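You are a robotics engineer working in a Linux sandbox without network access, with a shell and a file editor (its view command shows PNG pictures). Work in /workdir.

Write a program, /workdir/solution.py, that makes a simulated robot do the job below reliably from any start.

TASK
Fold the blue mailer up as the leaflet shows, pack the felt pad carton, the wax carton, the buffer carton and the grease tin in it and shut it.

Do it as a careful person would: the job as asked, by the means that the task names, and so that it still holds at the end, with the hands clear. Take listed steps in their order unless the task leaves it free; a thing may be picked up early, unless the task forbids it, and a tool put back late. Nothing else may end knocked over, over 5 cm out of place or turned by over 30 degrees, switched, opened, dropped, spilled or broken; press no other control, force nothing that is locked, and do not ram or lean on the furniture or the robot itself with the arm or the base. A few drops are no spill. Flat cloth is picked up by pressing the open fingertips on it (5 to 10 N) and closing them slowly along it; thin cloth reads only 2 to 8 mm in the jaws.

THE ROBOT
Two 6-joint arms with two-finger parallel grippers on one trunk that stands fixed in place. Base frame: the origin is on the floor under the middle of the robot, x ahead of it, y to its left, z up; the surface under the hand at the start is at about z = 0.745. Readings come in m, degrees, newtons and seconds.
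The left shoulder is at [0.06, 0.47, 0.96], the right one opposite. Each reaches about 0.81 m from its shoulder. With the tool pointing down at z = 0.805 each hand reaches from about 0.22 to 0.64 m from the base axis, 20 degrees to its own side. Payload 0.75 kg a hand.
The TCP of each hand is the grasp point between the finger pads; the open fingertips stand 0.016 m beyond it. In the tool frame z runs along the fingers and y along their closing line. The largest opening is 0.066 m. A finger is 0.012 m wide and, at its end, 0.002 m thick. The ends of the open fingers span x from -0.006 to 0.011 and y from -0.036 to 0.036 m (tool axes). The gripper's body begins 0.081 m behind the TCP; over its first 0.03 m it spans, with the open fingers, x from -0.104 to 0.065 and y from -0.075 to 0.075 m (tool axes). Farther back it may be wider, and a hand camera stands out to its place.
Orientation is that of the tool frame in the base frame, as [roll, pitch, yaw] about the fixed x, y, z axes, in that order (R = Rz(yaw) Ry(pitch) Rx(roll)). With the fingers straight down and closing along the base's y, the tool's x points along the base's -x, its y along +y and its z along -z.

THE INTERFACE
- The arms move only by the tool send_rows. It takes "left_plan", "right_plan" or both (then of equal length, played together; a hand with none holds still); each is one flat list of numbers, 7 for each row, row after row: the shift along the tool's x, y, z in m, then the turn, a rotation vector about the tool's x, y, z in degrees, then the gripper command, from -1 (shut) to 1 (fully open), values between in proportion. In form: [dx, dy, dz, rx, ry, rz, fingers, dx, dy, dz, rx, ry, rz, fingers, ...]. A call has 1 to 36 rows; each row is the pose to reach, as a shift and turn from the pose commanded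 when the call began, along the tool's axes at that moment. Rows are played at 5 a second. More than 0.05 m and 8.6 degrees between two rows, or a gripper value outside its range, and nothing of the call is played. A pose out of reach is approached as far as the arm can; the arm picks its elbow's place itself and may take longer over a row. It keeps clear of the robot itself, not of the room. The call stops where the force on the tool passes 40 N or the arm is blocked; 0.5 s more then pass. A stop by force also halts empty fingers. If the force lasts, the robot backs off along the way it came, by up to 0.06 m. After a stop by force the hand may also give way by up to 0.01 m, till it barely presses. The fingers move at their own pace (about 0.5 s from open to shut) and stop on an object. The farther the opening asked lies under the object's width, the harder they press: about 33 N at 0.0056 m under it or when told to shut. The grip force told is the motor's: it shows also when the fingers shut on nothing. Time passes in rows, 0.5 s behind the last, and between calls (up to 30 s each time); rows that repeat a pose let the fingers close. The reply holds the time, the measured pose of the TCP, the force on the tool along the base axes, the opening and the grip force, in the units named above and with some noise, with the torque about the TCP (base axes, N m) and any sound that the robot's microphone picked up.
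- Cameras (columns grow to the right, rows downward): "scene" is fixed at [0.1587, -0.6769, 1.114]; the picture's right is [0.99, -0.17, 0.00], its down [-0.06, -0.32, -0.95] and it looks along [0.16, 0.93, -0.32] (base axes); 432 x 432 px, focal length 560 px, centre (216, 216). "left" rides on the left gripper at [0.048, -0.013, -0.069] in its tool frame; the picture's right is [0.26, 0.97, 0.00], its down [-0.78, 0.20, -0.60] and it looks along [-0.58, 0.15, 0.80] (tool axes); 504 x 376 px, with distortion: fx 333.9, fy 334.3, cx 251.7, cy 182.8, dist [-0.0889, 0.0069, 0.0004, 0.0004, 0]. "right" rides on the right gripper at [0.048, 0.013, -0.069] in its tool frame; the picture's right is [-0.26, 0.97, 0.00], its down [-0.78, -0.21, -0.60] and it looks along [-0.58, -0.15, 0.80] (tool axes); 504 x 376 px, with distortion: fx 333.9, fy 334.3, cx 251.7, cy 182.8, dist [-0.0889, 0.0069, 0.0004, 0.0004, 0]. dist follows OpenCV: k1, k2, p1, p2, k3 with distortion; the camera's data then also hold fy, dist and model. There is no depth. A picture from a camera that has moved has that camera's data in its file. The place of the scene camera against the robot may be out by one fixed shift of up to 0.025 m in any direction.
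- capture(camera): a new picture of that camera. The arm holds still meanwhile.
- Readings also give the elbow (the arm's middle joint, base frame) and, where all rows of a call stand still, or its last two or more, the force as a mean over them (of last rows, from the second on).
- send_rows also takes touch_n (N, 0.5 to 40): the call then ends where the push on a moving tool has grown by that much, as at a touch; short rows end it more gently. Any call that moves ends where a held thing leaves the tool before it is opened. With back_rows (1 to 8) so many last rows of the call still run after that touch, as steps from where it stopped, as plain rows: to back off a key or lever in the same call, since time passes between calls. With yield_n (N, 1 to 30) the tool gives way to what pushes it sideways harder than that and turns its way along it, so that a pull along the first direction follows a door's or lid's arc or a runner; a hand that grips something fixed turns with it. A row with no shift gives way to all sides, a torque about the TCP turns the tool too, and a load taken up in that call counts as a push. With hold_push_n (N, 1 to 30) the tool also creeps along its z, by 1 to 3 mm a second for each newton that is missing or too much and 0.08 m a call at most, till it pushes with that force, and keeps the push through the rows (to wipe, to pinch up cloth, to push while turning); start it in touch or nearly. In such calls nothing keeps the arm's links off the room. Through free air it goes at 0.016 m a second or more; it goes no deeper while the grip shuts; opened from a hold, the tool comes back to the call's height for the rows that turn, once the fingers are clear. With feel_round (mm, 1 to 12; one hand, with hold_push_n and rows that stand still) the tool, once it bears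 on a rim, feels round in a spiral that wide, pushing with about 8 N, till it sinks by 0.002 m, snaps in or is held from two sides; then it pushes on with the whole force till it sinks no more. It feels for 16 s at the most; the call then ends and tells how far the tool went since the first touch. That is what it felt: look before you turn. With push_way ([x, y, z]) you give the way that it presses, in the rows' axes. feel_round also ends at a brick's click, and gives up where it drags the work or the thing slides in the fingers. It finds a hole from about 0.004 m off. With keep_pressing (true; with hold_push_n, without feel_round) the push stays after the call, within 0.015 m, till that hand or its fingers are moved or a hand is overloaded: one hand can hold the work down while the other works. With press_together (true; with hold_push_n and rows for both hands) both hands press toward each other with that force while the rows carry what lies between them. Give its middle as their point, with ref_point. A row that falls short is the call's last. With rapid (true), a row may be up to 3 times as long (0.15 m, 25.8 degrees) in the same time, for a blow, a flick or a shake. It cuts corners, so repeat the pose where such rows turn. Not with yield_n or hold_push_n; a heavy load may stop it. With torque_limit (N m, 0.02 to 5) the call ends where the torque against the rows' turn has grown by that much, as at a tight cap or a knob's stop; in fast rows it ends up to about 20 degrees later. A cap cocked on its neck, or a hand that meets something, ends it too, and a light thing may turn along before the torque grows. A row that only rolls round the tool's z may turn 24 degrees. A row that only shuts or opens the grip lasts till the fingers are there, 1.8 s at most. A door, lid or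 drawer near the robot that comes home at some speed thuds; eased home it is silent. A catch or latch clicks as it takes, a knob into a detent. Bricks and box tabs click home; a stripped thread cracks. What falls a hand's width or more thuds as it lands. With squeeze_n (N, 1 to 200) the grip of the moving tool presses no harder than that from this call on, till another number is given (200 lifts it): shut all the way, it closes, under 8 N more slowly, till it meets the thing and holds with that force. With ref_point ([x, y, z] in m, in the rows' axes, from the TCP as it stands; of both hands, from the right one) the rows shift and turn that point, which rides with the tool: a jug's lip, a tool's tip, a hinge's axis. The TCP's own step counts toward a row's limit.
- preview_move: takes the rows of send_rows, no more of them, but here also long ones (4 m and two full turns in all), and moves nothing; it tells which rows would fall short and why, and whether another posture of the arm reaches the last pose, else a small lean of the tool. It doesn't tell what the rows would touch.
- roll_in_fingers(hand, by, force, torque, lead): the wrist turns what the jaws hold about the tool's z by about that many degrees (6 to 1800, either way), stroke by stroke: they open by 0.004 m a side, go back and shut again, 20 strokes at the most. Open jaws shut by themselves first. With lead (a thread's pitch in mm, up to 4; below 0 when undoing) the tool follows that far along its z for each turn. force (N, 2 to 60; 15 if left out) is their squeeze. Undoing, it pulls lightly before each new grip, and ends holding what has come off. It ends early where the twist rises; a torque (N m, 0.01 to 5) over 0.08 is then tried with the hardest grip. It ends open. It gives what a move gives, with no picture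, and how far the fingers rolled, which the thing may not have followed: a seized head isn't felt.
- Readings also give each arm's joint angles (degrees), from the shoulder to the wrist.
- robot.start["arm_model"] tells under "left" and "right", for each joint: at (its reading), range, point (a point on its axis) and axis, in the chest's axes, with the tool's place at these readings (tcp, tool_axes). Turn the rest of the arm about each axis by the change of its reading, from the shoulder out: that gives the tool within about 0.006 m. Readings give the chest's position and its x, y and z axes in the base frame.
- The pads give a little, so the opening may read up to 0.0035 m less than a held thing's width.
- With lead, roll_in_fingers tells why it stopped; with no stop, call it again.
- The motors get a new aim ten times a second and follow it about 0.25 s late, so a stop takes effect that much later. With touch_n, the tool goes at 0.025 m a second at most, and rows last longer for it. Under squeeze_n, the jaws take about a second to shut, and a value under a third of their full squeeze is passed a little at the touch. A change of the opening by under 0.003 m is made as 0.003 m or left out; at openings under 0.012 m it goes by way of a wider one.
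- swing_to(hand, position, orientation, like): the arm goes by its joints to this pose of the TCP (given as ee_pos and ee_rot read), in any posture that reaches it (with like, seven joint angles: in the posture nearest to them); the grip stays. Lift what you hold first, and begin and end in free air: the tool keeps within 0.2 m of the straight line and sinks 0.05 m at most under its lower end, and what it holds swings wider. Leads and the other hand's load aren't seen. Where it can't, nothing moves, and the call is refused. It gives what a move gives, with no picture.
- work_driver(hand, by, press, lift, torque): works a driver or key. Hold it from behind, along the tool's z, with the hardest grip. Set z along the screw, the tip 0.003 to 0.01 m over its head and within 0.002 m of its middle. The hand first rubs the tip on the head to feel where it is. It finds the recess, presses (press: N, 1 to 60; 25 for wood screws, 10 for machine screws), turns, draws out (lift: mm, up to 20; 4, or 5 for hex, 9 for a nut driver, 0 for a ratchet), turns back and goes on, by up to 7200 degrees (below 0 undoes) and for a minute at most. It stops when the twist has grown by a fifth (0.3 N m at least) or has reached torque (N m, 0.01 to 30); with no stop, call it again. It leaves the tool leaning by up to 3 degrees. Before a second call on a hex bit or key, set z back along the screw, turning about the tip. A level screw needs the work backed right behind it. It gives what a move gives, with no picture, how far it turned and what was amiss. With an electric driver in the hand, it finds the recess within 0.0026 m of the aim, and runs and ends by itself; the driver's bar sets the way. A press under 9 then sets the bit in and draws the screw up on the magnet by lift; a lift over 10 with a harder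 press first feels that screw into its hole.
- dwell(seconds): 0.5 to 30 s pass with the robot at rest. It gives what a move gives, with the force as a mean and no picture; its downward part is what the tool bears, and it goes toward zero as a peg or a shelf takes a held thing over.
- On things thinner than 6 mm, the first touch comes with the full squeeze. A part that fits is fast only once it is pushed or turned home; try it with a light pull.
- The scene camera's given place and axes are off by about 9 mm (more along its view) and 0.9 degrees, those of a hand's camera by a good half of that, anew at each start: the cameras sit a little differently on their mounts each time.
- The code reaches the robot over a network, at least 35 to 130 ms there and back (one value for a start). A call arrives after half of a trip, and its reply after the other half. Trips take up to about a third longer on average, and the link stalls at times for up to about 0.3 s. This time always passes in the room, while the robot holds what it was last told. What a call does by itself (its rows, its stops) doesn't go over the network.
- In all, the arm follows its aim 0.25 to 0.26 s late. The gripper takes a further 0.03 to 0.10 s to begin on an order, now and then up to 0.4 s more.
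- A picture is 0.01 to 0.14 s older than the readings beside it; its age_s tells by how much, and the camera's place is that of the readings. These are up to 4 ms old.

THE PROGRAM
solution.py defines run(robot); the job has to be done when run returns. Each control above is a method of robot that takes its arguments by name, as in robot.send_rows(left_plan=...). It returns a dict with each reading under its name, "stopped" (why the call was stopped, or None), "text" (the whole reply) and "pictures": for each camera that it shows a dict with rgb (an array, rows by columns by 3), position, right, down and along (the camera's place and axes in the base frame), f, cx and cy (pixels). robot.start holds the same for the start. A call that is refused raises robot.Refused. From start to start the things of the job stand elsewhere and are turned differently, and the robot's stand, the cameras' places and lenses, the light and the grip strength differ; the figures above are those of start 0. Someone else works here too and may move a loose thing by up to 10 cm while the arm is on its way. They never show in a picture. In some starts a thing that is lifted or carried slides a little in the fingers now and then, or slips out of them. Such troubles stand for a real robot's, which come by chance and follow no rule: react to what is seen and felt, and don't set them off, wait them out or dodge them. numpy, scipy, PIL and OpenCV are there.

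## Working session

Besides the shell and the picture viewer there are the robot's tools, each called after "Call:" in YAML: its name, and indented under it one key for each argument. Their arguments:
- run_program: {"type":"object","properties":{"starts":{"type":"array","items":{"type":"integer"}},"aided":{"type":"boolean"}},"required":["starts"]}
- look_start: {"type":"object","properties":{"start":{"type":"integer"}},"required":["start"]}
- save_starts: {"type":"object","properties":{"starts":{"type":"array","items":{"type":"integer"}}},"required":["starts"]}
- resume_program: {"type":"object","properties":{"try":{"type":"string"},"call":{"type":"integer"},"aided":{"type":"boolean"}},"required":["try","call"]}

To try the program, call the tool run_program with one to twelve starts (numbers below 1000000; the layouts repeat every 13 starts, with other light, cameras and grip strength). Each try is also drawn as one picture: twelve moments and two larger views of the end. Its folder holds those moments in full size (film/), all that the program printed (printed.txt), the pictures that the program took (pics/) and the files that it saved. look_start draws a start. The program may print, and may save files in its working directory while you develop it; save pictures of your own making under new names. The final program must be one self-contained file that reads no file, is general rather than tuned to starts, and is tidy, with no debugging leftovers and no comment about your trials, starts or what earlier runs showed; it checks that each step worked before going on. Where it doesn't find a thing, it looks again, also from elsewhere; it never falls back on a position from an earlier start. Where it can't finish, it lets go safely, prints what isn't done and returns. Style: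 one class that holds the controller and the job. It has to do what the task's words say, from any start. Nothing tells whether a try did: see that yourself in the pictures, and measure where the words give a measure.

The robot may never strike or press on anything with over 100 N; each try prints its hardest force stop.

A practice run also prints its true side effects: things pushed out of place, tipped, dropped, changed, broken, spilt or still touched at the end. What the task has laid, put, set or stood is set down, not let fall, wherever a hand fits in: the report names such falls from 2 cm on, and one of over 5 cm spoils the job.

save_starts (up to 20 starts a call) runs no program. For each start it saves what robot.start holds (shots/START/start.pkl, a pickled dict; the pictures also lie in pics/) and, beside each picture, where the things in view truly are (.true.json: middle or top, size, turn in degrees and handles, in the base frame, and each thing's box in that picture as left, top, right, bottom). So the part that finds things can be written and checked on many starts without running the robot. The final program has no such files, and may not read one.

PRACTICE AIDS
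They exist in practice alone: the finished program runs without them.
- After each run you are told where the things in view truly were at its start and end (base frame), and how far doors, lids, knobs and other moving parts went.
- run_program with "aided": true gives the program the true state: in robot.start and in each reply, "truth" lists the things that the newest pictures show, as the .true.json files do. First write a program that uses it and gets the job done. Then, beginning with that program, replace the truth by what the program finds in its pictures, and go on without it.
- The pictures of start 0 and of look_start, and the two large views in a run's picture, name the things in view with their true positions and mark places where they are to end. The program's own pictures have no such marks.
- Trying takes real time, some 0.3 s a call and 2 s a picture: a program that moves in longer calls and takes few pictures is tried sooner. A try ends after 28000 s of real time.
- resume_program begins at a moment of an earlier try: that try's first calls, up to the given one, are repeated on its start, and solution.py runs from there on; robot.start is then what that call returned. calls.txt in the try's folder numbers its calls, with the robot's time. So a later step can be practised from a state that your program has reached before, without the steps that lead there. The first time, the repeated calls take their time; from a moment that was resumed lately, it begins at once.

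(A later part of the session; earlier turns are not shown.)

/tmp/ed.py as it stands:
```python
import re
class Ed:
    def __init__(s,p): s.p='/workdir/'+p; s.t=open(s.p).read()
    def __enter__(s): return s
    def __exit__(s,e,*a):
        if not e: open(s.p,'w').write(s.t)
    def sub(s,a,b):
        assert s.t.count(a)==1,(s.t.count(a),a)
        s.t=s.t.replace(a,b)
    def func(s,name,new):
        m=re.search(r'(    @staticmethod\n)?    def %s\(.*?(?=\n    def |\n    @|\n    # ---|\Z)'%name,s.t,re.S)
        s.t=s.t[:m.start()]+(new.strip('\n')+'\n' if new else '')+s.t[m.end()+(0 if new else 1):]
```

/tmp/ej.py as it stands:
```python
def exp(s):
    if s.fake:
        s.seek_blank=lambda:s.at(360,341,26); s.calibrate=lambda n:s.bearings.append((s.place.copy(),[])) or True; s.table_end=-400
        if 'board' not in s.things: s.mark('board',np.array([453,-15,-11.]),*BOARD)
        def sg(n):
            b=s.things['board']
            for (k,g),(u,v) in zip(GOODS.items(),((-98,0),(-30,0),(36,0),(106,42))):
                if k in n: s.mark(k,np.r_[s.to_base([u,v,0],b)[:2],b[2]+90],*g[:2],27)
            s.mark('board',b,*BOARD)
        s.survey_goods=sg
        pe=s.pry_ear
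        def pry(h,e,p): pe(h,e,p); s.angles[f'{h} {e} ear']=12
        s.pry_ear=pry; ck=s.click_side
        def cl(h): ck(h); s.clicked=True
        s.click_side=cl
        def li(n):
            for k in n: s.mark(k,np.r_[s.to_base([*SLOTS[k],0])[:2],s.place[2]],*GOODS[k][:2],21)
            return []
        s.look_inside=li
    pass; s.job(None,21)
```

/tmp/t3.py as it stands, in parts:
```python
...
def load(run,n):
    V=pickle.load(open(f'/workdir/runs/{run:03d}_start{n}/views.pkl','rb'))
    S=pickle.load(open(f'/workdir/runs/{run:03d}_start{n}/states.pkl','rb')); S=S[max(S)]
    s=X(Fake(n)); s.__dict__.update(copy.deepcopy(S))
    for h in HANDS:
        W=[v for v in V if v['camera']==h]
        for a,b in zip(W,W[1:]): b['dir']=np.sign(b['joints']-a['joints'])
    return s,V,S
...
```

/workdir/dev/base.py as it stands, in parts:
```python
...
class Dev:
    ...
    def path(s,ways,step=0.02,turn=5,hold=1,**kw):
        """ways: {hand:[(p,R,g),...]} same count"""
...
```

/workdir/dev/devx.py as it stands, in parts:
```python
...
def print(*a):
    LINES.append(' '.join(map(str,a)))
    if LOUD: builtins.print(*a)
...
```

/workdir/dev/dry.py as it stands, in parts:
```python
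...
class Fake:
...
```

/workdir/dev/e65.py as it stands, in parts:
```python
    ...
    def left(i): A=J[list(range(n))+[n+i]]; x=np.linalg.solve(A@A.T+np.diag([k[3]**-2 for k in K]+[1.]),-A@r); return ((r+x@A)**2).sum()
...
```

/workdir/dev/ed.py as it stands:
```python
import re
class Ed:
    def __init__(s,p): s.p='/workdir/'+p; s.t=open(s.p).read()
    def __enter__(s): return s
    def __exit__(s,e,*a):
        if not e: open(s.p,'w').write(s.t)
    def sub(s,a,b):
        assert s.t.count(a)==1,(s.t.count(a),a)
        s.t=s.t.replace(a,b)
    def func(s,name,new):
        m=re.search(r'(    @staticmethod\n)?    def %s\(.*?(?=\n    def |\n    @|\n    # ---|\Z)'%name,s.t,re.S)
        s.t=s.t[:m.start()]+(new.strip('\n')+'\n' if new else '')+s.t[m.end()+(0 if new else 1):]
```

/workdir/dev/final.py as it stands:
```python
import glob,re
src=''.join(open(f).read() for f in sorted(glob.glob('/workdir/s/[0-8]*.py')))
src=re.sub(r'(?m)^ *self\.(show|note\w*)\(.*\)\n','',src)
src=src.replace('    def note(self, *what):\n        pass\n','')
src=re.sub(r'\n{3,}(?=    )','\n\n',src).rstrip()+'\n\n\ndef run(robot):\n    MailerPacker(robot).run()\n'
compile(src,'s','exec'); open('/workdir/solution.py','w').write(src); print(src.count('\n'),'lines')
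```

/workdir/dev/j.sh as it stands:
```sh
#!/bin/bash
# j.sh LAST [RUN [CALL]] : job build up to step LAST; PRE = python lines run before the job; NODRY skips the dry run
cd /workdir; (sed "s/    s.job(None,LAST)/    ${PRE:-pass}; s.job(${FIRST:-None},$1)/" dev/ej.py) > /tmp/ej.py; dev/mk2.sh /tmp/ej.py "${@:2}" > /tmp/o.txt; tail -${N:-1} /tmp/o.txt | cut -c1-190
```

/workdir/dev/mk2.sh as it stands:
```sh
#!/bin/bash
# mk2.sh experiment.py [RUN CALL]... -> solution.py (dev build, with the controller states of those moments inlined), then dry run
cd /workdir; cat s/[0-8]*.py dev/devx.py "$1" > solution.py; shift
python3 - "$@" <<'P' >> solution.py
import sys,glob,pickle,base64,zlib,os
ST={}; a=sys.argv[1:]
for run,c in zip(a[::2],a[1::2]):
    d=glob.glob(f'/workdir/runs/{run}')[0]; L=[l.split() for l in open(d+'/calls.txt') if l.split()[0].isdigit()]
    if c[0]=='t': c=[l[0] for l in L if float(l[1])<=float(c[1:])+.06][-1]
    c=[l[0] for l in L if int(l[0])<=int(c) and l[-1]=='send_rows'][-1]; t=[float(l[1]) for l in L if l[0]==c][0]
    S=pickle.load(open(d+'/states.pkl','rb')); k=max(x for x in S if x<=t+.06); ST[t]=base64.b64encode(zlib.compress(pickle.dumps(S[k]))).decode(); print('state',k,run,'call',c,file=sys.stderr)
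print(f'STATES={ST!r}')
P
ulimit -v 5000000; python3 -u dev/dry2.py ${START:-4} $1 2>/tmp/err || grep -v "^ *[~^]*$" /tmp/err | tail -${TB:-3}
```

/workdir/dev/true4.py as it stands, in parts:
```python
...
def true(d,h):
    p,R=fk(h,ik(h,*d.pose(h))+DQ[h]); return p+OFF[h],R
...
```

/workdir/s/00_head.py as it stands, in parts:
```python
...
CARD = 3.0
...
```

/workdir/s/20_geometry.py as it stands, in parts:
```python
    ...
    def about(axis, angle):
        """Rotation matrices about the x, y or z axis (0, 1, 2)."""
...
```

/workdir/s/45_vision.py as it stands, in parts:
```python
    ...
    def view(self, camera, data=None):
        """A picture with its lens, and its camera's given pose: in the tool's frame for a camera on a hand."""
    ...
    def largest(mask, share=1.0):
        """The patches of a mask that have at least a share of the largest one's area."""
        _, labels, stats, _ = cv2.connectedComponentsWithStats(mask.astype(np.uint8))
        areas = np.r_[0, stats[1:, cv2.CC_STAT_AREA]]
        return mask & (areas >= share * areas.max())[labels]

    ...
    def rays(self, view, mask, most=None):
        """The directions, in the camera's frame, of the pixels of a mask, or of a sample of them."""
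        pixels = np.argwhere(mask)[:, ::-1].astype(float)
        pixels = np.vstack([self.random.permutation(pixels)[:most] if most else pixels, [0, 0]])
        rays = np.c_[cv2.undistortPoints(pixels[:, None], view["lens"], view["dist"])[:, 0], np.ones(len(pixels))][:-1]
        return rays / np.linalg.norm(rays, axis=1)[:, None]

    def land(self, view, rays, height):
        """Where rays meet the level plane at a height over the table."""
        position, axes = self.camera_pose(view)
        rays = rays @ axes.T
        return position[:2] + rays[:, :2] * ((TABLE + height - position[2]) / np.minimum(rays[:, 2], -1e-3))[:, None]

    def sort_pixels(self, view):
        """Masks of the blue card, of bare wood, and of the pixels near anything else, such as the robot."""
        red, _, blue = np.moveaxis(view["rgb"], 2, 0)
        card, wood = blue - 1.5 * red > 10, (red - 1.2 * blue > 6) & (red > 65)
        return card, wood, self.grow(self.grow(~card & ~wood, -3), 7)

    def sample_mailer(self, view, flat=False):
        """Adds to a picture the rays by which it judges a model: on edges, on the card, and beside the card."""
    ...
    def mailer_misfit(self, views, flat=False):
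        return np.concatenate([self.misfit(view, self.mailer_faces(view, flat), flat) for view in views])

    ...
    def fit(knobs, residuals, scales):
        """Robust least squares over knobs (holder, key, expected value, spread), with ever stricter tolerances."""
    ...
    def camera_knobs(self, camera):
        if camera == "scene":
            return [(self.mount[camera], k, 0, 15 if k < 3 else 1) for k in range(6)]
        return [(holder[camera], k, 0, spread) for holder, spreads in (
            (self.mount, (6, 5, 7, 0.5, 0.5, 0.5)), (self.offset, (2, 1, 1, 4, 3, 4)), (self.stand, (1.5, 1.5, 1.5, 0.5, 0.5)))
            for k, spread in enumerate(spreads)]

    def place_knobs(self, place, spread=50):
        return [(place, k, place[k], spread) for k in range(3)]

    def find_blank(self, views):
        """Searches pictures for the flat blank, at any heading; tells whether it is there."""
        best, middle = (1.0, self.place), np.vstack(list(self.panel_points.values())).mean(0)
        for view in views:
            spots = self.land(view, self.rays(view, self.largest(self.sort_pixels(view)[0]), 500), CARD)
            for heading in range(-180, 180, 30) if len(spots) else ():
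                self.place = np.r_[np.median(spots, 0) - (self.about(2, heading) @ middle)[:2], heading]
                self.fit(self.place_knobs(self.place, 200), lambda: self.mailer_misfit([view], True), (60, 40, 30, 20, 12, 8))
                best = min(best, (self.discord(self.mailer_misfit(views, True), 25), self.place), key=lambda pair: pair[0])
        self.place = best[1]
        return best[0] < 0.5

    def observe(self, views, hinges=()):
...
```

```bash
cd /workdir; python3 - <<'E'
import sys; sys.path.insert(0,'dev')
from ed import Ed
with Ed('s/45_vision.py') as e:
    e.sub('''                best = min(best, (self.discord(self.mailer_misfit(views, True), 25), self.place), key=lambda pair: pair[0])
        self.place = best[1]
        return best[0] < 0.5
''','''                best = min(best, (self.reconcile(views), self.place), key=lambda pair: pair[0])
        self.place = best[1]
        return best[0] < 0.3

    def reconcile(self, views):
        """Refines the flat blank's place, allowing for cameras that are off; returns the discord that is left."""
        known = copy.deepcopy((self.offset, self.stand, self.mount))
        knobs = self.place_knobs(self.place) + [knob for view in views for knob in self.camera_knobs(view["camera"])]
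        self.fit(knobs, lambda: self.mailer_misfit(views, True), (60, 40, 25, 15, 8))
        discord = self.discord(self.mailer_misfit(views, True), 10)
        self.offset, self.stand, self.mount = known
        return discord
''')
E
python3 dev/final.py; python3 -c "
import json;print(json.dumps(json.load(open('/workdir/shots/205/pics/000_scene.true.json')))[:900])"
cat > /tmp/st3.py <<'E'
import sys,glob,json,os,time,runpy,numpy as np
sys.path.insert(0,'/workdir/dev')
from multiprocessing import Pool
def one(n):
    sys.argv=sys.argv[:1]
    import dry2
    G=runpy.run_path('/workdir/solution.py'); f=dry2.Fake(n); s=G['MailerPacker'](f); f.owner=s
    views=[s.sample_mailer(s.view(c),True) for c in ('left','scene')]; C=[]; r0=s.reconcile
    def rec(v):
        d=r0(v); C.append((d,s.place.copy())); return d
    s.reconcile=rec; t=time.process_time(); ok=s.find_blank(views)
    b=min(C,key=lambda c:c[0]); r=min([c for c in C if abs((c[1][2]-b[1][2]+180)%360-180)>25],key=lambda c:c[0])
    return f'{n%13} {n} {ok} {time.process_time()-t:.0f}s {b[0]:.2f} {np.round(b[1])} next {r[0]:.2f} {r[1][2]:.0f}'
if __name__=='__main__':
    N=[int(a) for a in sys.argv[1:]] or sorted((int(p.split('/')[-2]) for p in glob.glob('/workdir/shots/*/start.pkl')),key=lambda n:(n%13,n))
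    with Pool(2) as p:
        for o in p.imap(one,N): print(o,flush=True)
E
OMP_NUM_THREADS=1 timeout 560 python3 /tmp/st3.py
```

```text
1823 lines
{"time_s": 0.0, "things": [{"name": "blue mailer", "centre": [0.286, 0.108, 0.746], "size": [0.206, 0.123, 0.003], "yaw": -69.0, "tilt": 0, "foot_top_z": [0.745, 0.748], "box": [209, 236, 273, 296]}, {"name": "felt pad carton", "centre": [0.571, -0.287, 0.763], "size": [0.07, 0.042, 0.018], "yaw": -109.0, "tilt": 0, "foot_top_z": [0.754, 0.772], "box": [203, 165, 227, 179]}, {"name": "blue mailer inside", "top": [0.29, 0.109, 0.748], "size": [0.162, 0.096], "yaw": -69.0}, {"name": "wax carton", "centre": [0.507, -0.266, 0.763], "size": [0.085, 0.026, 0.018], "yaw": -109.0, "tilt": 0, "foot_top_z": [0.754, 0.772], "box": [218, 171, 242, 185]}, {"name": "buffer carton", "centre": [0.444, -0.245, 0.763], "size": [0.055, 0.04, 0.018], "yaw": -109.0, "tilt": 0, "foot_top_z": [0.754, 0.772], "box": [235, 178, 257, 191]}, {"name": "grease tin", "centre": [0.365, -0.262, 0.763], "size": [0.041, 
0 0 True 6s 0.02 [283. 299.  -7.] next 0.25 -124
0 13 True 6s 0.17 [322. 275.  -5.] next 0.27 -139
0 26 True 6s 0.16 [314. 299.  -6.] next 0.23 120
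0 208 True 6s 0.24 [ 482.  324. -142.] next 0.25 124
1 1 True 6s 0.02 [406. 181.  15.] next 0.29 -116
1 14 True 6s 0.02 [398. 181.  15.] next 0.31 147
1 27 True 6s 0.02 [400. 186.  16.] next 0.29 147
1 209 True 6s 0.02 [392. 178.  15.] next 0.31 145
2 2 True 6s 0.02 [312. 228.  18.] next 0.22 -115
2 15 True 6s 0.02 [314. 223.  18.] next 0.25 -102
2 28 True 6s 0.04 [323. 229.  17.] next 0.27 -119
2 210 True 6s 0.02 [307. 227.  19.] next 0.19 -110
3 3 True 6s 0.02 [387. 243. -11.] next 0.29 -143
3 16 True 6s 0.02 [388. 238. -12.] next 0.24 -141
3 29 True 7s 0.02 [380. 244. -11.] next 0.27 119
3 211 True 7s 0.02 [382. 241. -12.] next 0.27 -139
4 4 True 7s 0.02 [378. 149.   6.] next 0.25 -121
4 17 True 7s 0.02 [385. 148.   6.] next 0.23 -121
4 30 True 7s 0.02 [388. 151.   6.] next 0.23 -120
4 212 True 7s 0.02 [387. 158.   5.] next 0.28 126
5 5 True 7s 0.02 [363. 344.  -6.] next 0.31 91
5 18 True 7s 0.02 [372. 342.  -6.] next 0.27 -141
5 31 True 7s 0.02 [371. 350.  -5.] next 0.29 132
5 200 True 7s 0.02 [368. 345.  -5.] next 0.30 95
5 213 True 7s 0.02 [368. 351.  -5.] next 0.33 -128
6 6 True 7s 0.02 [366. 342.  26.] next 0.25 -114
6 19 True 7s 0.21 [408. 376.  15.] next 0.32 -110
6 32 True 7s 0.02 [358. 335.  26.] next 0.25 152
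6 201 True 7s 0.02 [363. 343.  27.] next 0.29 -194
6 214 True 7s 0.02 [364. 342.  27.] next 0.30 148
7 7 True 7s 0.02 [334. 241.   5.] next 0.19 -118
7 20 True 7s 0.02 [334. 243.   5.] next 0.29 -123
7 202 True 7s 0.02 [338. 239.   5.] next 0.28 -111
7 215 True 7s 0.02 [331. 228.   5.] next 0.28 -117
8 8 True 7s 0.02 [322.  93.  16.] next 0.25 -118
8 21 True 7s 0.02 [327.  93.  15.] next 0.26 -106
8 203 True 6s 0.02 [326.  85.  15.] next 0.28 144
8 216 True 6s 0.02 [316.  94.  15.] next 0.27 150
9 9 True 6s 0.02 [263. 267. -11.] next 0.23 127
9 22 True 6s 0.02 [260. 260. -12.] next 0.26 -145
9 204 True 6s 0.01 [258. 266. -12.] next 0.25 -144
9 217 True 6s 0.02 [258. 252. -12.] next 0.27 -140
10 10 True 6s 0.02 [288.  90.  21.] next 0.26 154
10 23 True 6s 0.02 [290. 109.  21.] next 0.24 -117
10 140 True 6s 0.02 [301. 118.  21.] next 0.22 -116
10 205 True 6s 0.02 [286. 101.  20.] next 0.27 -114
10 218 True 6s 0.02 [289. 109.  21.] next 0.24 -117
11 11 True 6s 0.02 [371. 172.  18.] next 0.28 148
11 24 True 6s 0.17 [393. 169.  21.] next 0.27 -112
11 206 True 6s 0.02 [374. 187.  18.] next 0.27 145
11 219 True 6s 0.02 [371. 178.  18.] next 0.29 142
12 12 True 6s 0.02 [430. 308.  19.] next 0.27 -109
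12 25 True 7s 0.02 [436. 309.  19.] next 0.26 148
12 207 True 6s 0.02 [432. 310.  19.] next 0.29 -112
```

```bash
cd /workdir; cat > /tmp/st4.py <<'E'
import sys,runpy,numpy as np,cv2
sys.path.insert(0,'/workdir/dev'); N=[int(a) for a in sys.argv[1:]]; sys.argv=sys.argv[:1]
import dry2
G=runpy.run_path('/workdir/solution.py'); rows=[]
for n in N:
    f=dry2.Fake(n); s=G['MailerPacker'](f); ims=[]
    for c in ('scene','left'):
        v=s.sample_mailer(s.view(c),True); im=f.start['pictures'][c]['rgb'][...,::-1].copy()
        for r,col in zip(v['rays'],((0,0,255),(0,255,255),(0,255,0))):
            if len(r):
                for p in cv2.projectPoints(r,np.zeros(3),np.zeros(3),v['lens'],v['dist'])[0][:,0]: cv2.circle(im,tuple(np.int32(p)),1,col,-1)
        ims.append(cv2.resize(im,(320,300),interpolation=cv2.INTER_AREA))
    rows.append(np.vstack(ims))
cv2.imwrite('/tmp/a.png',np.hstack(rows))
E
python3 /tmp/st4.py 13 26 208 19 24
```

```text
(no output)
```

View /tmp/a.png

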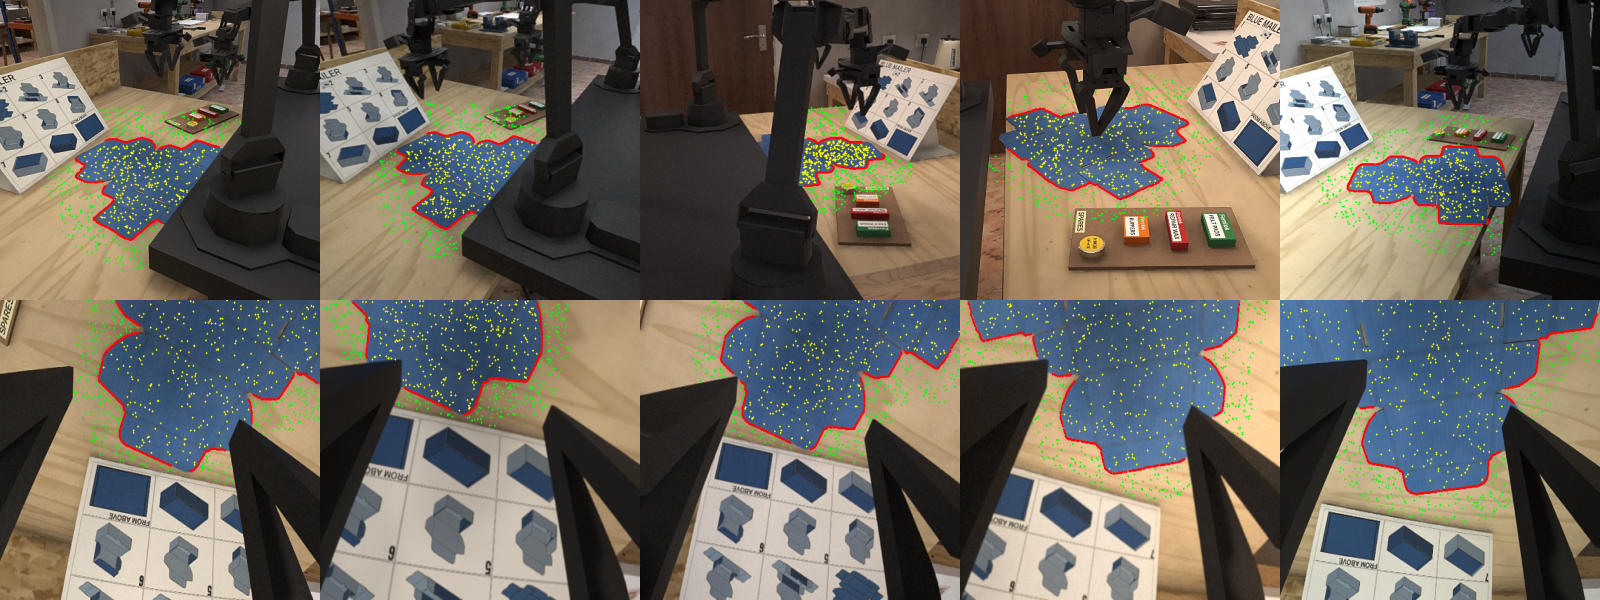

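```bash
cd /workdir; python3 - <<'E'
import sys; sys.path.insert(0,'dev')
from ed import Ed
with Ed('s/45_vision.py') as e:
    e.func('find_blank','''    def find_blank(self, views):
        """Searches pictures for the flat blank, at any heading and then round the best finds; tells whether it is there."""
        finds, middle = [], np.vstack(list(self.panel_points.values())).mean(0)
        for view in views:
            spots = self.land(view, self.rays(view, self.largest(self.sort_pixels(view)[0]), 500), CARD)
            for heading in range(-180, 180, 30) if len(spots) else ():
                self.place = np.r_[np.median(spots, 0) - (self.about(2, heading) @ middle)[:2], heading]
                self.fit(self.place_knobs(self.place, 200), lambda: self.mailer_misfit([view], True), (60, 40, 30, 20, 12, 8))
                finds.append((self.reconcile(views), *self.place))
        for _, *place in sorted(finds)[:12] * 6:
            if min(finds)[0] > 0.06:
                self.place = place + self.random.normal(size=3) * [45, 45, 10]
                finds.append((self.reconcile(views), *self.place))
        discord, *place = min(finds, default=(1, *self.place))
        self.place = np.array([*place[:2], (place[2] + 180) % 360 - 180])
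        return discord < 0.15
''')
E
python3 dev/final.py; OMP_NUM_THREADS=1 timeout 560 python3 /tmp/st3.py 13 26 208 19 24 205 28 140; python3 - <<'E'
import json
for n in (13,26,208,19,24,205,28,140):
    t=json.load(open(f'/workdir/shots/{n}/pics/000_scene.true.json'))['things'][0]; print(n,t['name'],t['centre'],t['yaw']+90)
E
```

```text
1828 lines
0 13 True 7s 0.03 [278. 312.  -7.] next 0.27 -139
0 26 True 6s 0.02 [289. 298.  -7.] next 0.23 120
0 208 True 20s 0.04 [297. 331. -10.] next 0.24 -139
6 19 True 7s 0.05 [368. 353.  25.] next 0.32 -110
11 24 True 7s 0.02 [379. 186.  19.] next 0.27 -112
10 205 True 6s 0.02 [286. 101.  20.] next 0.27 -114
2 28 True 6s 0.04 [323. 229.  17.] next 0.27 -119
10 140 True 6s 0.02 [301. 118.  21.] next 0.22 -116
13 blue mailer [0.284, 0.305, 0.746] -6.0
26 blue mailer [0.284, 0.305, 0.746] -6.0
208 blue mailer [0.284, 0.305, 0.746] -6.0
19 blue mailer [0.36, 0.341, 0.746] 26.0
24 blue mailer [0.374, 0.177, 0.746] 18.0
205 blue mailer [0.286, 0.108, 0.746] 21.0
28 blue mailer [0.316, 0.228, 0.746] 18.0
140 blue mailer [0.286, 0.108, 0.746] 21.0
```

Call:
save_starts:
  starts: [221,234,247,260,273,227,240,253,232,245,258,231,244,257,223,236,233,246,229,242]

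```text
shots/221: start.pkl, pics/000_scene.true.json, pics/000_right.true.json, pics/000_left.true.json
shots/234: start.pkl, pics/000_scene.true.json, pics/000_right.true.json, pics/000_left.true.json
shots/247: start.pkl, pics/000_scene.true.json, pics/000_right.true.json, pics/000_left.true.json
shots/260: start.pkl, pics/000_scene.true.json, pics/000_right.true.json, pics/000_left.true.json
shots/273: start.pkl, pics/000_scene.true.json, pics/000_right.true.json, pics/000_left.true.json
shots/227: start.pkl, pics/000_scene.true.json, pics/000_right.true.json, pics/000_left.true.json
shots/240: start.pkl, pics/000_scene.true.json, pics/000_right.true.json, pics/000_left.true.json
shots/253: start.pkl, pics/000_scene.true.json, pics/000_right.true.json, pics/000_left.true.json
shots/232: start.pkl, pics/000_scene.true.json, pics/000_right.true.json, pics/000_left.true.json
shots/245: start.pkl, pics/000_scene.true.json, pics/000_right.true.json, pics/000_left.true.json
shots/258: start.pkl, pics/000_scene.true.json, pics/000_right.true.json, pics/000_left.true.json
shots/231: start.pkl, pics/000_scene.true.json, pics/000_right.true.json, pics/000_left.true.json
shots/244: start.pkl, pics/000_scene.true.json, pics/000_right.true.json, pics/000_left.true.json
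shots/257: start.pkl, pics/000_scene.true.json, pics/000_right.true.json, pics/000_left.true.json
shots/223: start.pkl, pics/000_scene.true.json, pics/000_right.true.json, pics/000_left.true.json
shots/236: start.pkl, pics/000_scene.true.json, pics/000_right.true.json, pics/000_left.true.json
shots/233: start.pkl, pics/000_scene.true.json, pics/000_right.true.json, pics/000_left.true.json
shots/246: start.pkl, pics/000_scene.true.json, pics/000_right.true.json, pics/000_left.true.json
shots/229: start.pkl, pics/000_scene.true.json, pics/000_right.true.json, pics/000_left.true.json
shots/242: start.pkl, pics/000_scene.true.json, pics/000_right.true.json, pics/000_left.true.json
```

```bash
cd /workdir; grep -n "def find_blank" -A30 solution.py | head -40; sed -i 's|return f.{n%13} {n} {ok}|T=json.load(open(f"/workdir/shots/{n}/pics/000_scene.true.json"))["things"][0]; E=np.round(s.place-[T["centre"][0]*1000,T["centre"][1]*1000,T["yaw"]+90])\n    return f\x27{n%13} {n} {ok} err {E}|' /tmp/st3.py; OMP_NUM_THREADS=1 timeout 560 python3 /tmp/st3.py 221 234 247 260 273 227 240 253 232 245 258 231 244 257 223 236 233 246 229 242
```

```text
705:    def find_blank(self, views):
706-        """Searches pictures for the flat blank, at any heading and then round the best finds; tells whether it is there."""
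707-        finds, middle = [], np.vstack(list(self.panel_points.values())).mean(0)
708-        for view in views:
709-            spots = self.land(view, self.rays(view, self.largest(self.sort_pixels(view)[0]), 500), CARD)
710-            for heading in range(-180, 180, 30) if len(spots) else ():
711-                self.place = np.r_[np.median(spots, 0) - (self.about(2, heading) @ middle)[:2], heading]
712-                self.fit(self.place_knobs(self.place, 200), lambda: self.mailer_misfit([view], True), (60, 40, 30, 20, 12, 8))
713-                finds.append((self.reconcile(views), *self.place))
714-        for _, *place in sorted(finds)[:12] * 6:
715-            if min(finds)[0] > 0.06:
716-                self.place = place + self.random.normal(size=3) * [45, 45, 10]
717-                finds.append((self.reconcile(views), *self.place))
718-        discord, *place = min(finds, default=(1, *self.place))
719-        self.place = np.array([*place[:2], (place[2] + 180) % 360 - 180])
720-        return discord < 0.15
721-
722-    def reconcile(self, views):
723-        """Refines the flat blank's place, allowing for cameras that are off; returns the discord that is left."""
724-        known = copy.deepcopy((self.offset, self.stand, self.mount))
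725-        knobs = self.place_knobs(self.place) + [knob for view in views for knob in self.camera_knobs(view["camera"])]
726-        self.fit(knobs, lambda: self.mailer_misfit(views, True), (60, 40, 25, 15, 8))
727-        discord = self.discord(self.mailer_misfit(views, True), 10)
728-        self.offset, self.stand, self.mount = known
729-        return discord
730-
731-    def observe(self, views, hinges=()):
732-        """Fits the mailer's place and angles to pictures, where the hinges named may be anywhere; returns the discord.
733-
734-        An ear is easily hidden, so it is not looked for inside the mailer before it has been swept in.
735-        """
0 221 True err [ 0. -1. -1.] 6s 0.02 [284. 304.  -7.] next 0.25 131
0 234 True err [ 6.  6. -0.] 6s 0.02 [290. 311.  -6.] next 0.29 -139
0 247 True err [-27.  14.  -3.] 12s 0.06 [257. 319.  -9.] next 0.27 119
0 260 True err [2. 6. 0.] 6s 0.02 [286. 311.  -6.] next 0.27 -140
0 273 True err [12.  2. -1.] 6s 0.02 [296. 307.  -7.] next 0.27 128
6 227 True err [-8.  9.  0.] 15s 0.02 [352. 350.  26.] next 0.23 151
6 240 True err [-2. -6.  1.] 6s 0.02 [358. 335.  27.] next 0.27 155
6 253 True err [-2.  5. -1.] 6s 0.01 [358. 346.  26.] next 0.24 -112
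11 232 True err [-4.  5.  0.] 6s 0.02 [370. 182.  18.] next 0.26 148
11 245 True err [4. 7. 1.] 6s 0.02 [378. 184.  19.] next 0.24 -112
11 258 True err [-10.  -5.   2.] 6s 0.03 [364. 172.  20.] next 0.24 -112
10 231 True err [ 3. -2. -0.] 6s 0.02 [289. 106.  21.] next 0.28 -202
10 244 True err [ -4. -10.  -0.] 6s 0.02 [282.  98.  21.] next 0.28 149
10 257 True err [3. 6. 0.] 6s 0.02 [289. 114.  21.] next 0.23 -115
2 223 True err [  0. -12.   0.] 6s 0.02 [316. 216.  18.] next 0.23 -112
2 236 True err [ 0. -5.  0.] 6s 0.02 [316. 223.  18.] next 0.26 145
12 233 True err [-1. -4. -0.] 6s 0.02 [430. 309.  19.] next 0.26 -112
12 246 True err [ 1.  3. -1.] 6s 0.02 [432. 316.  18.] next 0.25 -114
8 229 True err [-10.  -2.   0.] 5s 0.02 [312.  90.  15.] next 0.23 -117
8 242 True err [ 1. -1.  0.] 5s 0.02 [323.  91.  15.] next 0.27 153
```

```bash
cd /workdir; START=140 N=3 timeout 500 dev/j.sh 21; python3 dev/final.py; cp solution.py dev/clean_139.py; rm -rf dev/s_139; cp -r s dev/s_139; python3 -m pyflakes solution.py 2>/dev/null | head; diff dev/clean_137.py solution.py | head -90
```

```text
DONE @0
DONE @0
dry ok: robot 1166 s, cpu 32.9 s, max rotvec step 7.9
1828 lines
79a80
>         self.troubles = (RuntimeError, ValueError, cv2.error, robot.Refused)
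303,304c304,307
<         """The joint readings, taken from the tool's pose, which is told more finely."""
<         return self.solve(hand, *self.read_pose(hand), np.delete(self.last[f"{hand}_joint angles"], 2))
---
>         """The joint readings, taken from the tool's pose, which is told more finely, unless the arm is stretched out."""
>         told = np.delete(self.last[f"{hand}_joint angles"], 2)
>         joints = self.solve(hand, *self.read_pose(hand), told)
>         return told if np.isnan(joints).any() else joints
703,704c706,707
<         """Searches pictures for the flat blank, at any heading; tells whether it is there."""
<         best, middle = (1.0, self.place), np.vstack(list(self.panel_points.values())).mean(0)
---
>         """Searches pictures for the flat blank, at any heading and then round the best finds; tells whether it is there."""
>         finds, middle = [], np.vstack(list(self.panel_points.values())).mean(0)
710,712c713,729
<                 best = min(best, (self.discord(self.mailer_misfit(views, True), 25), self.place), key=lambda pair: pair[0])
<         self.place = best[1]
<         return best[0] < 0.5
---
>                 finds.append((self.reconcile(views), *self.place))
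>         for _, *place in sorted(finds)[:12] * 6:
>             if min(finds)[0] > 0.06:
>                 self.place = place + self.random.normal(size=3) * [45, 45, 10]
>                 finds.append((self.reconcile(views), *self.place))
>         discord, *place = min(finds, default=(1, *self.place))
>         self.place = np.array([*place[:2], (place[2] + 180) % 360 - 180])
>         return discord < 0.15
> 
>     def reconcile(self, views):
>         """Refines the flat blank's place, allowing for cameras that are off; returns the discord that is left."""
>         known = copy.deepcopy((self.offset, self.stand, self.mount))
>         knobs = self.place_knobs(self.place) + [knob for view in views for knob in self.camera_knobs(view["camera"])]
>         self.fit(knobs, lambda: self.mailer_misfit(views, True), (60, 40, 25, 15, 8))
>         discord = self.discord(self.mailer_misfit(views, True), 10)
>         self.offset, self.stand, self.mount = known
>         return discord
924c941,942
<         known = [self.things["board"][:2]] if "board" in self.things else []
---
>         along = [(0, 0, 0), (-110, 0, 0), (110, 0, 0)]
>         known = list(self.to_base(along, self.things["board"])[:, :2]) if "board" in self.things else []
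1444c1462
<         except (RuntimeError, self.robot.Refused):
---
>         except self.troubles:
1485c1503
<             except (RuntimeError, self.robot.Refused) as trouble:
---
>             except self.troubles as trouble:
1779c1797
<         except (RuntimeError, self.robot.Refused) as trouble:
---
>         except self.troubles as trouble:
1802c1820
<             except (RuntimeError, self.robot.Refused) as trouble:
---
>             except self.troubles as trouble:
```

Call:
run_program:
  starts: [140,143,144,145,146,147,148,149,150,151,152,154]
  aided: false

```text
start 140: the program ran to its end; ended at 1593 s after 865 calls; force stops 0; side effects: none; picture: runs/142_start140/film.png
truly, at the start (base frame, m): blue mailer middle [0.286, 0.108, 0.746], turned -69.0 degrees; felt pad carton middle [0.571, -0.287, 0.763], turned -109.0 degrees; blue mailer inside top [0.29, 0.109, 0.748], turned -69.0 degrees; wax carton middle [0.507, -0.266, 0.763], turned -109.0 degrees; buffer carton middle [0.444, -0.245, 0.763], turned -109.0 degrees; grease tin middle [0.365, -0.262, 0.763], turned -109.0 degrees; spares board middle [0.479, -0.256, 0.749], turned -109.0 degrees; blue mailer right inner wall middle [0.36, -0.085, 0.746], turned to 0.0 degrees (shut 90.0, open 0.0); blue mailer right wall top middle [0.348, -0.053, 0.746], turned to 0.0 degrees (shut 90.0, open 0.0); blue mailer right outer wall middle [0.335, -0.019, 0.746], turned to 0.0 degrees (shut 90.0, open 0.0); blue mailer right front ear middle [0.245, -0.044, 0.746], turned to -0.0 degrees (shut 90.0, open 0.0); blue mailer front wall middle [0.199, 0.074, 0.746], turned to 0.0 degrees (shut 90.0, open 0.0); blue mailer right back ear middle [0.418, 0.022, 0.746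], turned to 0.0 degrees (shut 90.0, open 0.0); blue mailer back wall middle [0.374, 0.142, 0.746], turned to -0.0 degrees (shut 90.0, open 0.0); blue mailer right lid wing middle [0.503, 0.067, 0.746], turned to 0.0 degrees (shut 90.0, open 0.0); blue mailer left outer wall middle [0.237, 0.235, 0.746], turned to 0.0 degrees (shut 90.0, open 0.0)
truly, at the end (base frame, m): blue mailer left wall top middle [0.441, 0.166, 0.812], turned to 82.3 degrees (shut 90.0, open 0.0); blue mailer right wall top middle [0.374, -0.023, 0.812], turned to 80.5 degrees (shut 90.0, open 0.0); blue mailer left lid wing middle [0.438, 0.157, 0.785], turned to 93.2 degrees (shut 90.0, open 0.0); blue mailer left outer wall middle [0.442, 0.169, 0.779], turned to 89.6 degrees (shut 90.0, open 0.0); blue mailer left inner wall middle [0.439, 0.163, 0.78], turned to 97.0 degrees (shut 90.0, open 0.0); blue mailer right lid wing middle [0.378, -0.014, 0.785], turned to 93.4 degrees (shut 90.0, open 0.0); blue mailer right inner wall middle [0.375, -0.02, 0.781], turned to 99.8 degrees (shut 90.0, open 0.0); blue mailer right outer wall middle [0.373, -0.026, 0.779], turned to 89.7 degrees (shut 90.0, open 0.0); blue mailer lid middle [0.407, 0.072, 0.809], turned to 91.0 degrees (shut 90.0, open 0.0); blue mailer front wall middle [0.349, 0.092, 0.779], turned to 89.2 degrees (shut 90.0, open 0.0); blue mailer tuck flap middle [0.352, 0.091, 0.778], turned to 88.6 degrees (shut 90.0, open 0.0); blue mailer back wall middle [0.465, 0.052, 0.779], turned to 91.2 degrees (shut 90.0, open 0.0); mailer leaflet middle [0.755, 0.147, 0.878], turned -85.0 degrees; spares board middle [0.479, -0.256, 0.749], turned -109.0 degrees
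truly, parts that move: blue mailer right inner wall turns from 90 (shut) to 0 (open) degrees: 0 at the start, -0.9 to 121.1 on the way, 99.8 at the end; blue mailer right wall top turns from 90 (shut) to 0 (open) degrees: 0 at the start, 0 to 110.7 on the way, 80.5 at the end; blue mailer right outer wall turns from 90 (shut) to 0 (open) degrees: 0 at the start, 0 to 90.4 on the way, 89.7 at the end; blue mailer right front ear turns from 90 (shut) to 0 (open) degrees: -0 at the start, -9.5 to 172 on the way, 89.6 at the end; blue mailer front wall turns from 90 (shut) to 0 (open) degrees: 0 at the start, 0 to 148.1 on the way, 89.2 at the end; blue mailer right back ear turns from 90 (shut) to 0 (open) degrees: 0 at the start, -9.6 to 145.9 on the way, 89.6 at the end; blue mailer back wall turns from 90 (shut) to 0 (open) degrees: -0 at the start, -0 to 147.5 on the way, 91.2 at the end; blue mailer right lid wing turns from 90 (shut) to 0 (open) degrees: 0 at the start, -1.4 to 172 on the way, 93.4 at the end
The mailer is folded, packed and shut.

start 143: the program ran to its end; ended at 1620 s after 943 calls; force stops 1, the hardest at 40 N; side effects: none; picture: runs/142_start143/film.png
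truly, at the start (base frame, m): blue mailer middle [0.284, 0.305, 0.746], turned -96.0 degrees; felt pad carton middle [0.331, -0.221, 0.763], turned 160.0 degrees; blue mailer inside top [0.288, 0.305, 0.748], turned -96.0 degrees; wax carton middle [0.354, -0.157, 0.763], turned 160.0 degrees; buffer carton middle [0.376, -0.095, 0.763], turned 160.0 degrees; grease tin middle [0.361, -0.015, 0.763], turned 160.0 degrees; blue mailer back wall middle [0.377, 0.295, 0.746], turned to -0.0 degrees (shut 90.0, open 0.0); blue mailer lid middle [0.469, 0.284, 0.746], turned to -0.0 degrees (shut 90.0, open 0.0); blue mailer right back ear middle [0.362, 0.168, 0.746], turned to 0.0 degrees (shut 90.0, open 0.0); blue mailer right lid wing middle [0.457, 0.169, 0.746], turned to 0.0 degrees (shut 90.0, open 0.0); blue mailer left back ear middle [0.39, 0.421, 0.746], turned to 0.0 degrees (shut 90.0, open 0.0); blue mailer left lid wing middle [0.483, 0.4, 0.746], turned to 0.0 degrees (shut 90.0, open 0.0); blue mailer tuck flap middle [0.557, 0.275, 0.746], turned to -0.0 degrees (shut 90.0, open 0.0); blue mailer right outer wall middle [0.269, 0.17, 0.746], turned to 0.0 degrees (shut 90.0, open 0.0); blue mailer right wall top middle [0.265, 0.134, 0.746], turned to 0.0 degrees (shut 90.0, open 0.0); blue mailer left outer wall middle [0.299, 0.44, 0.746], turned to 0.0 degrees (shut 90.0, open 0.0)
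truly, at the end (base frame, m): blue mailer left wall top middle [0.44, 0.297, 0.812], turned to 81.2 degrees (shut 90.0, open 0.0); blue mailer left lid wing middle [0.437, 0.288, 0.785], turned to 92.9 degrees (shut 90.0, open 0.0); blue mailer left outer wall middle [0.441, 0.3, 0.779], turned to 89.6 degrees (shut 90.0, open 0.0); blue mailer left inner wall middle [0.438, 0.294, 0.781], turned to 98.1 degrees (shut 90.0, open 0.0); blue mailer right wall top middle [0.376, 0.107, 0.812], turned to 80.3 degrees (shut 90.0, open 0.0); blue mailer lid middle [0.408, 0.202, 0.809], turned to 91.1 degrees (shut 90.0, open 0.0); blue mailer right lid wing middle [0.379, 0.116, 0.785], turned to 92.8 degrees (shut 90.0, open 0.0); blue mailer right outer wall middle [0.375, 0.104, 0.779], turned to 89.7 degrees (shut 90.0, open 0.0); blue mailer right inner wall middle [0.377, 0.111, 0.781], turned to 99.7 degrees (shut 90.0, open 0.0); blue mailer front wall middle [0.349, 0.222, 0.779], turned to 89.3 degrees (shut 90.0, open 0.0); blue mailer tuck flap middle [0.352, 0.221, 0.778], turned to 88.5 degrees (shut 90.0, open 0.0); blue mailer back wall middle [0.465, 0.183, 0.779], turned to 91.1 degrees (shut 90.0, open 0.0); spares board middle [0.37, -0.119, 0.749], turned 159.0 degrees; mailer leaflet middle [0.705, 0.356, 0.878], turned -84.0 degrees
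truly, parts that move: blue mailer back wall turns from 90 (shut) to 0 (open) degrees: -0 at the start, -0 to 147.4 on the way, 91.1 at the end; blue mailer lid turns from 90 (shut) to 0 (open) degrees: -0 at the start, -4.2 to 91.5 on the way, 91.1 at the end; blue mailer right back ear turns from 90 (shut) to 0 (open) degrees: 0 at the start, -9.4 to 145.2 on the way, 89.6 at the end; blue mailer right lid wing turns from 90 (shut) to 0 (open) degrees: 0 at the start, -1.5 to 172 on the way, 92.8 at the end; blue mailer left back ear turns from 90 (shut) to 0 (open) degrees: 0 at the start, -30.3 to 159 on the way, 89.6 at the end; blue mailer left lid wing turns from 90 (shut) to 0 (open) degrees: 0 at the start, 0 to 172 on the way, 92.9 at the end; blue mailer tuck flap turns from 90 (shut) to 0 (open) degrees: -0 at the start, -0 to 143.6 on the way, 88.5 at the end; blue mailer right outer wall turns from 90 (shut) to 0 (open) degrees: 0 at the start, 0 to 90.4 on the way, 89.7 at the end
sliding: the left arm was stopped: stopped in row 3 (left hand): the force on the tool passed its limit at 40 N (the readings are from after the stop); the commanded pose is now the measured one
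The mailer is folded, packed and shut.

start 144: the program ran to its end; ended at 1612 s after 944 calls; force stops 0; side effects: none; picture: runs/142_start144/film.png
truly, at the start (base frame, m): blue mailer middle [0.404, 0.181, 0.746], turned -75.0 degrees; felt pad carton middle [0.688, -0.327, 0.763], turned -116.0 degrees; blue mailer inside top [0.408, 0.182, 0.748], turned -75.0 degrees; wax carton middle [0.627, -0.297, 0.763], turned -116.0 degrees; buffer carton middle [0.568, -0.268, 0.763], turned -116.0 degrees; grease tin middle [0.487, -0.275, 0.763], turned -116.0 degrees; blue mailer right front ear middle [0.348, 0.034, 0.746], turned to -0.0 degrees (shut 90.0, open 0.0); blue mailer front wall middle [0.314, 0.156, 0.746], turned to 0.0 degrees (shut 90.0, open 0.0); blue mailer right outer wall middle [0.44, 0.05, 0.746], turned to 0.0 degrees (shut 90.0, open 0.0); blue mailer right wall top middle [0.449, 0.015, 0.746], turned to 0.0 degrees (shut 90.0, open 0.0); blue mailer right inner wall middle [0.459, -0.019, 0.746], turned to 0.0 degrees (shut 90.0, open 0.0); blue mailer right back ear middle [0.527, 0.082, 0.746], turned to 0.0 degrees (shut 90.0, open 0.0); blue mailer back wall middle [0.495, 0.206, 0.746], turned to -0.0 degrees (shut 90.0, open 0.0); blue mailer left front ear middle [0.281, 0.28, 0.746], turned to -0.0 degrees (shut 90.0, open 0.0); blue mailer left outer wall middle [0.369, 0.312, 0.746], turned to 0.0 degrees (shut 90.0, open 0.0); spares board middle [0.6, -0.284, 0.749], turned -116.0 degrees
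truly, at the end (base frame, m): blue mailer left wall top middle [0.441, 0.166, 0.812], turned to 81.5 degrees (shut 90.0, open 0.0); blue mailer left lid wing middle [0.438, 0.157, 0.785], turned to 94.1 degrees (shut 90.0, open 0.0); blue mailer left outer wall middle [0.442, 0.169, 0.779], turned to 89.6 degrees (shut 90.0, open 0.0); blue mailer left inner wall middle [0.439, 0.163, 0.781], turned to 97.8 degrees (shut 90.0, open 0.0); blue mailer right wall top middle [0.37, -0.021, 0.812], turned to 81.5 degrees (shut 90.0, open 0.0); blue mailer lid middle [0.406, 0.072, 0.809], turned to 91.0 degrees (shut 90.0, open 0.0); blue mailer right lid wing middle [0.374, -0.013, 0.785], turned to 92.6 degrees (shut 90.0, open 0.0); blue mailer front wall middle [0.347, 0.094, 0.779], turned to 89.2 degrees (shut 90.0, open 0.0); blue mailer tuck flap middle [0.35, 0.093, 0.778], turned to 88.7 degrees (shut 90.0, open 0.0); blue mailer right inner wall middle [0.371, -0.018, 0.781], turned to 98.4 degrees (shut 90.0, open 0.0); blue mailer right outer wall middle [0.369, -0.024, 0.779], turned to 89.7 degrees (shut 90.0, open 0.0); blue mailer back wall middle [0.462, 0.051, 0.779], turned to 91.2 degrees (shut 90.0, open 0.0); spares board middle [0.615, -0.281, 0.749], turned -117.0 degrees; mailer leaflet middle [0.853, 0.127, 0.878], turned -89.0 degrees
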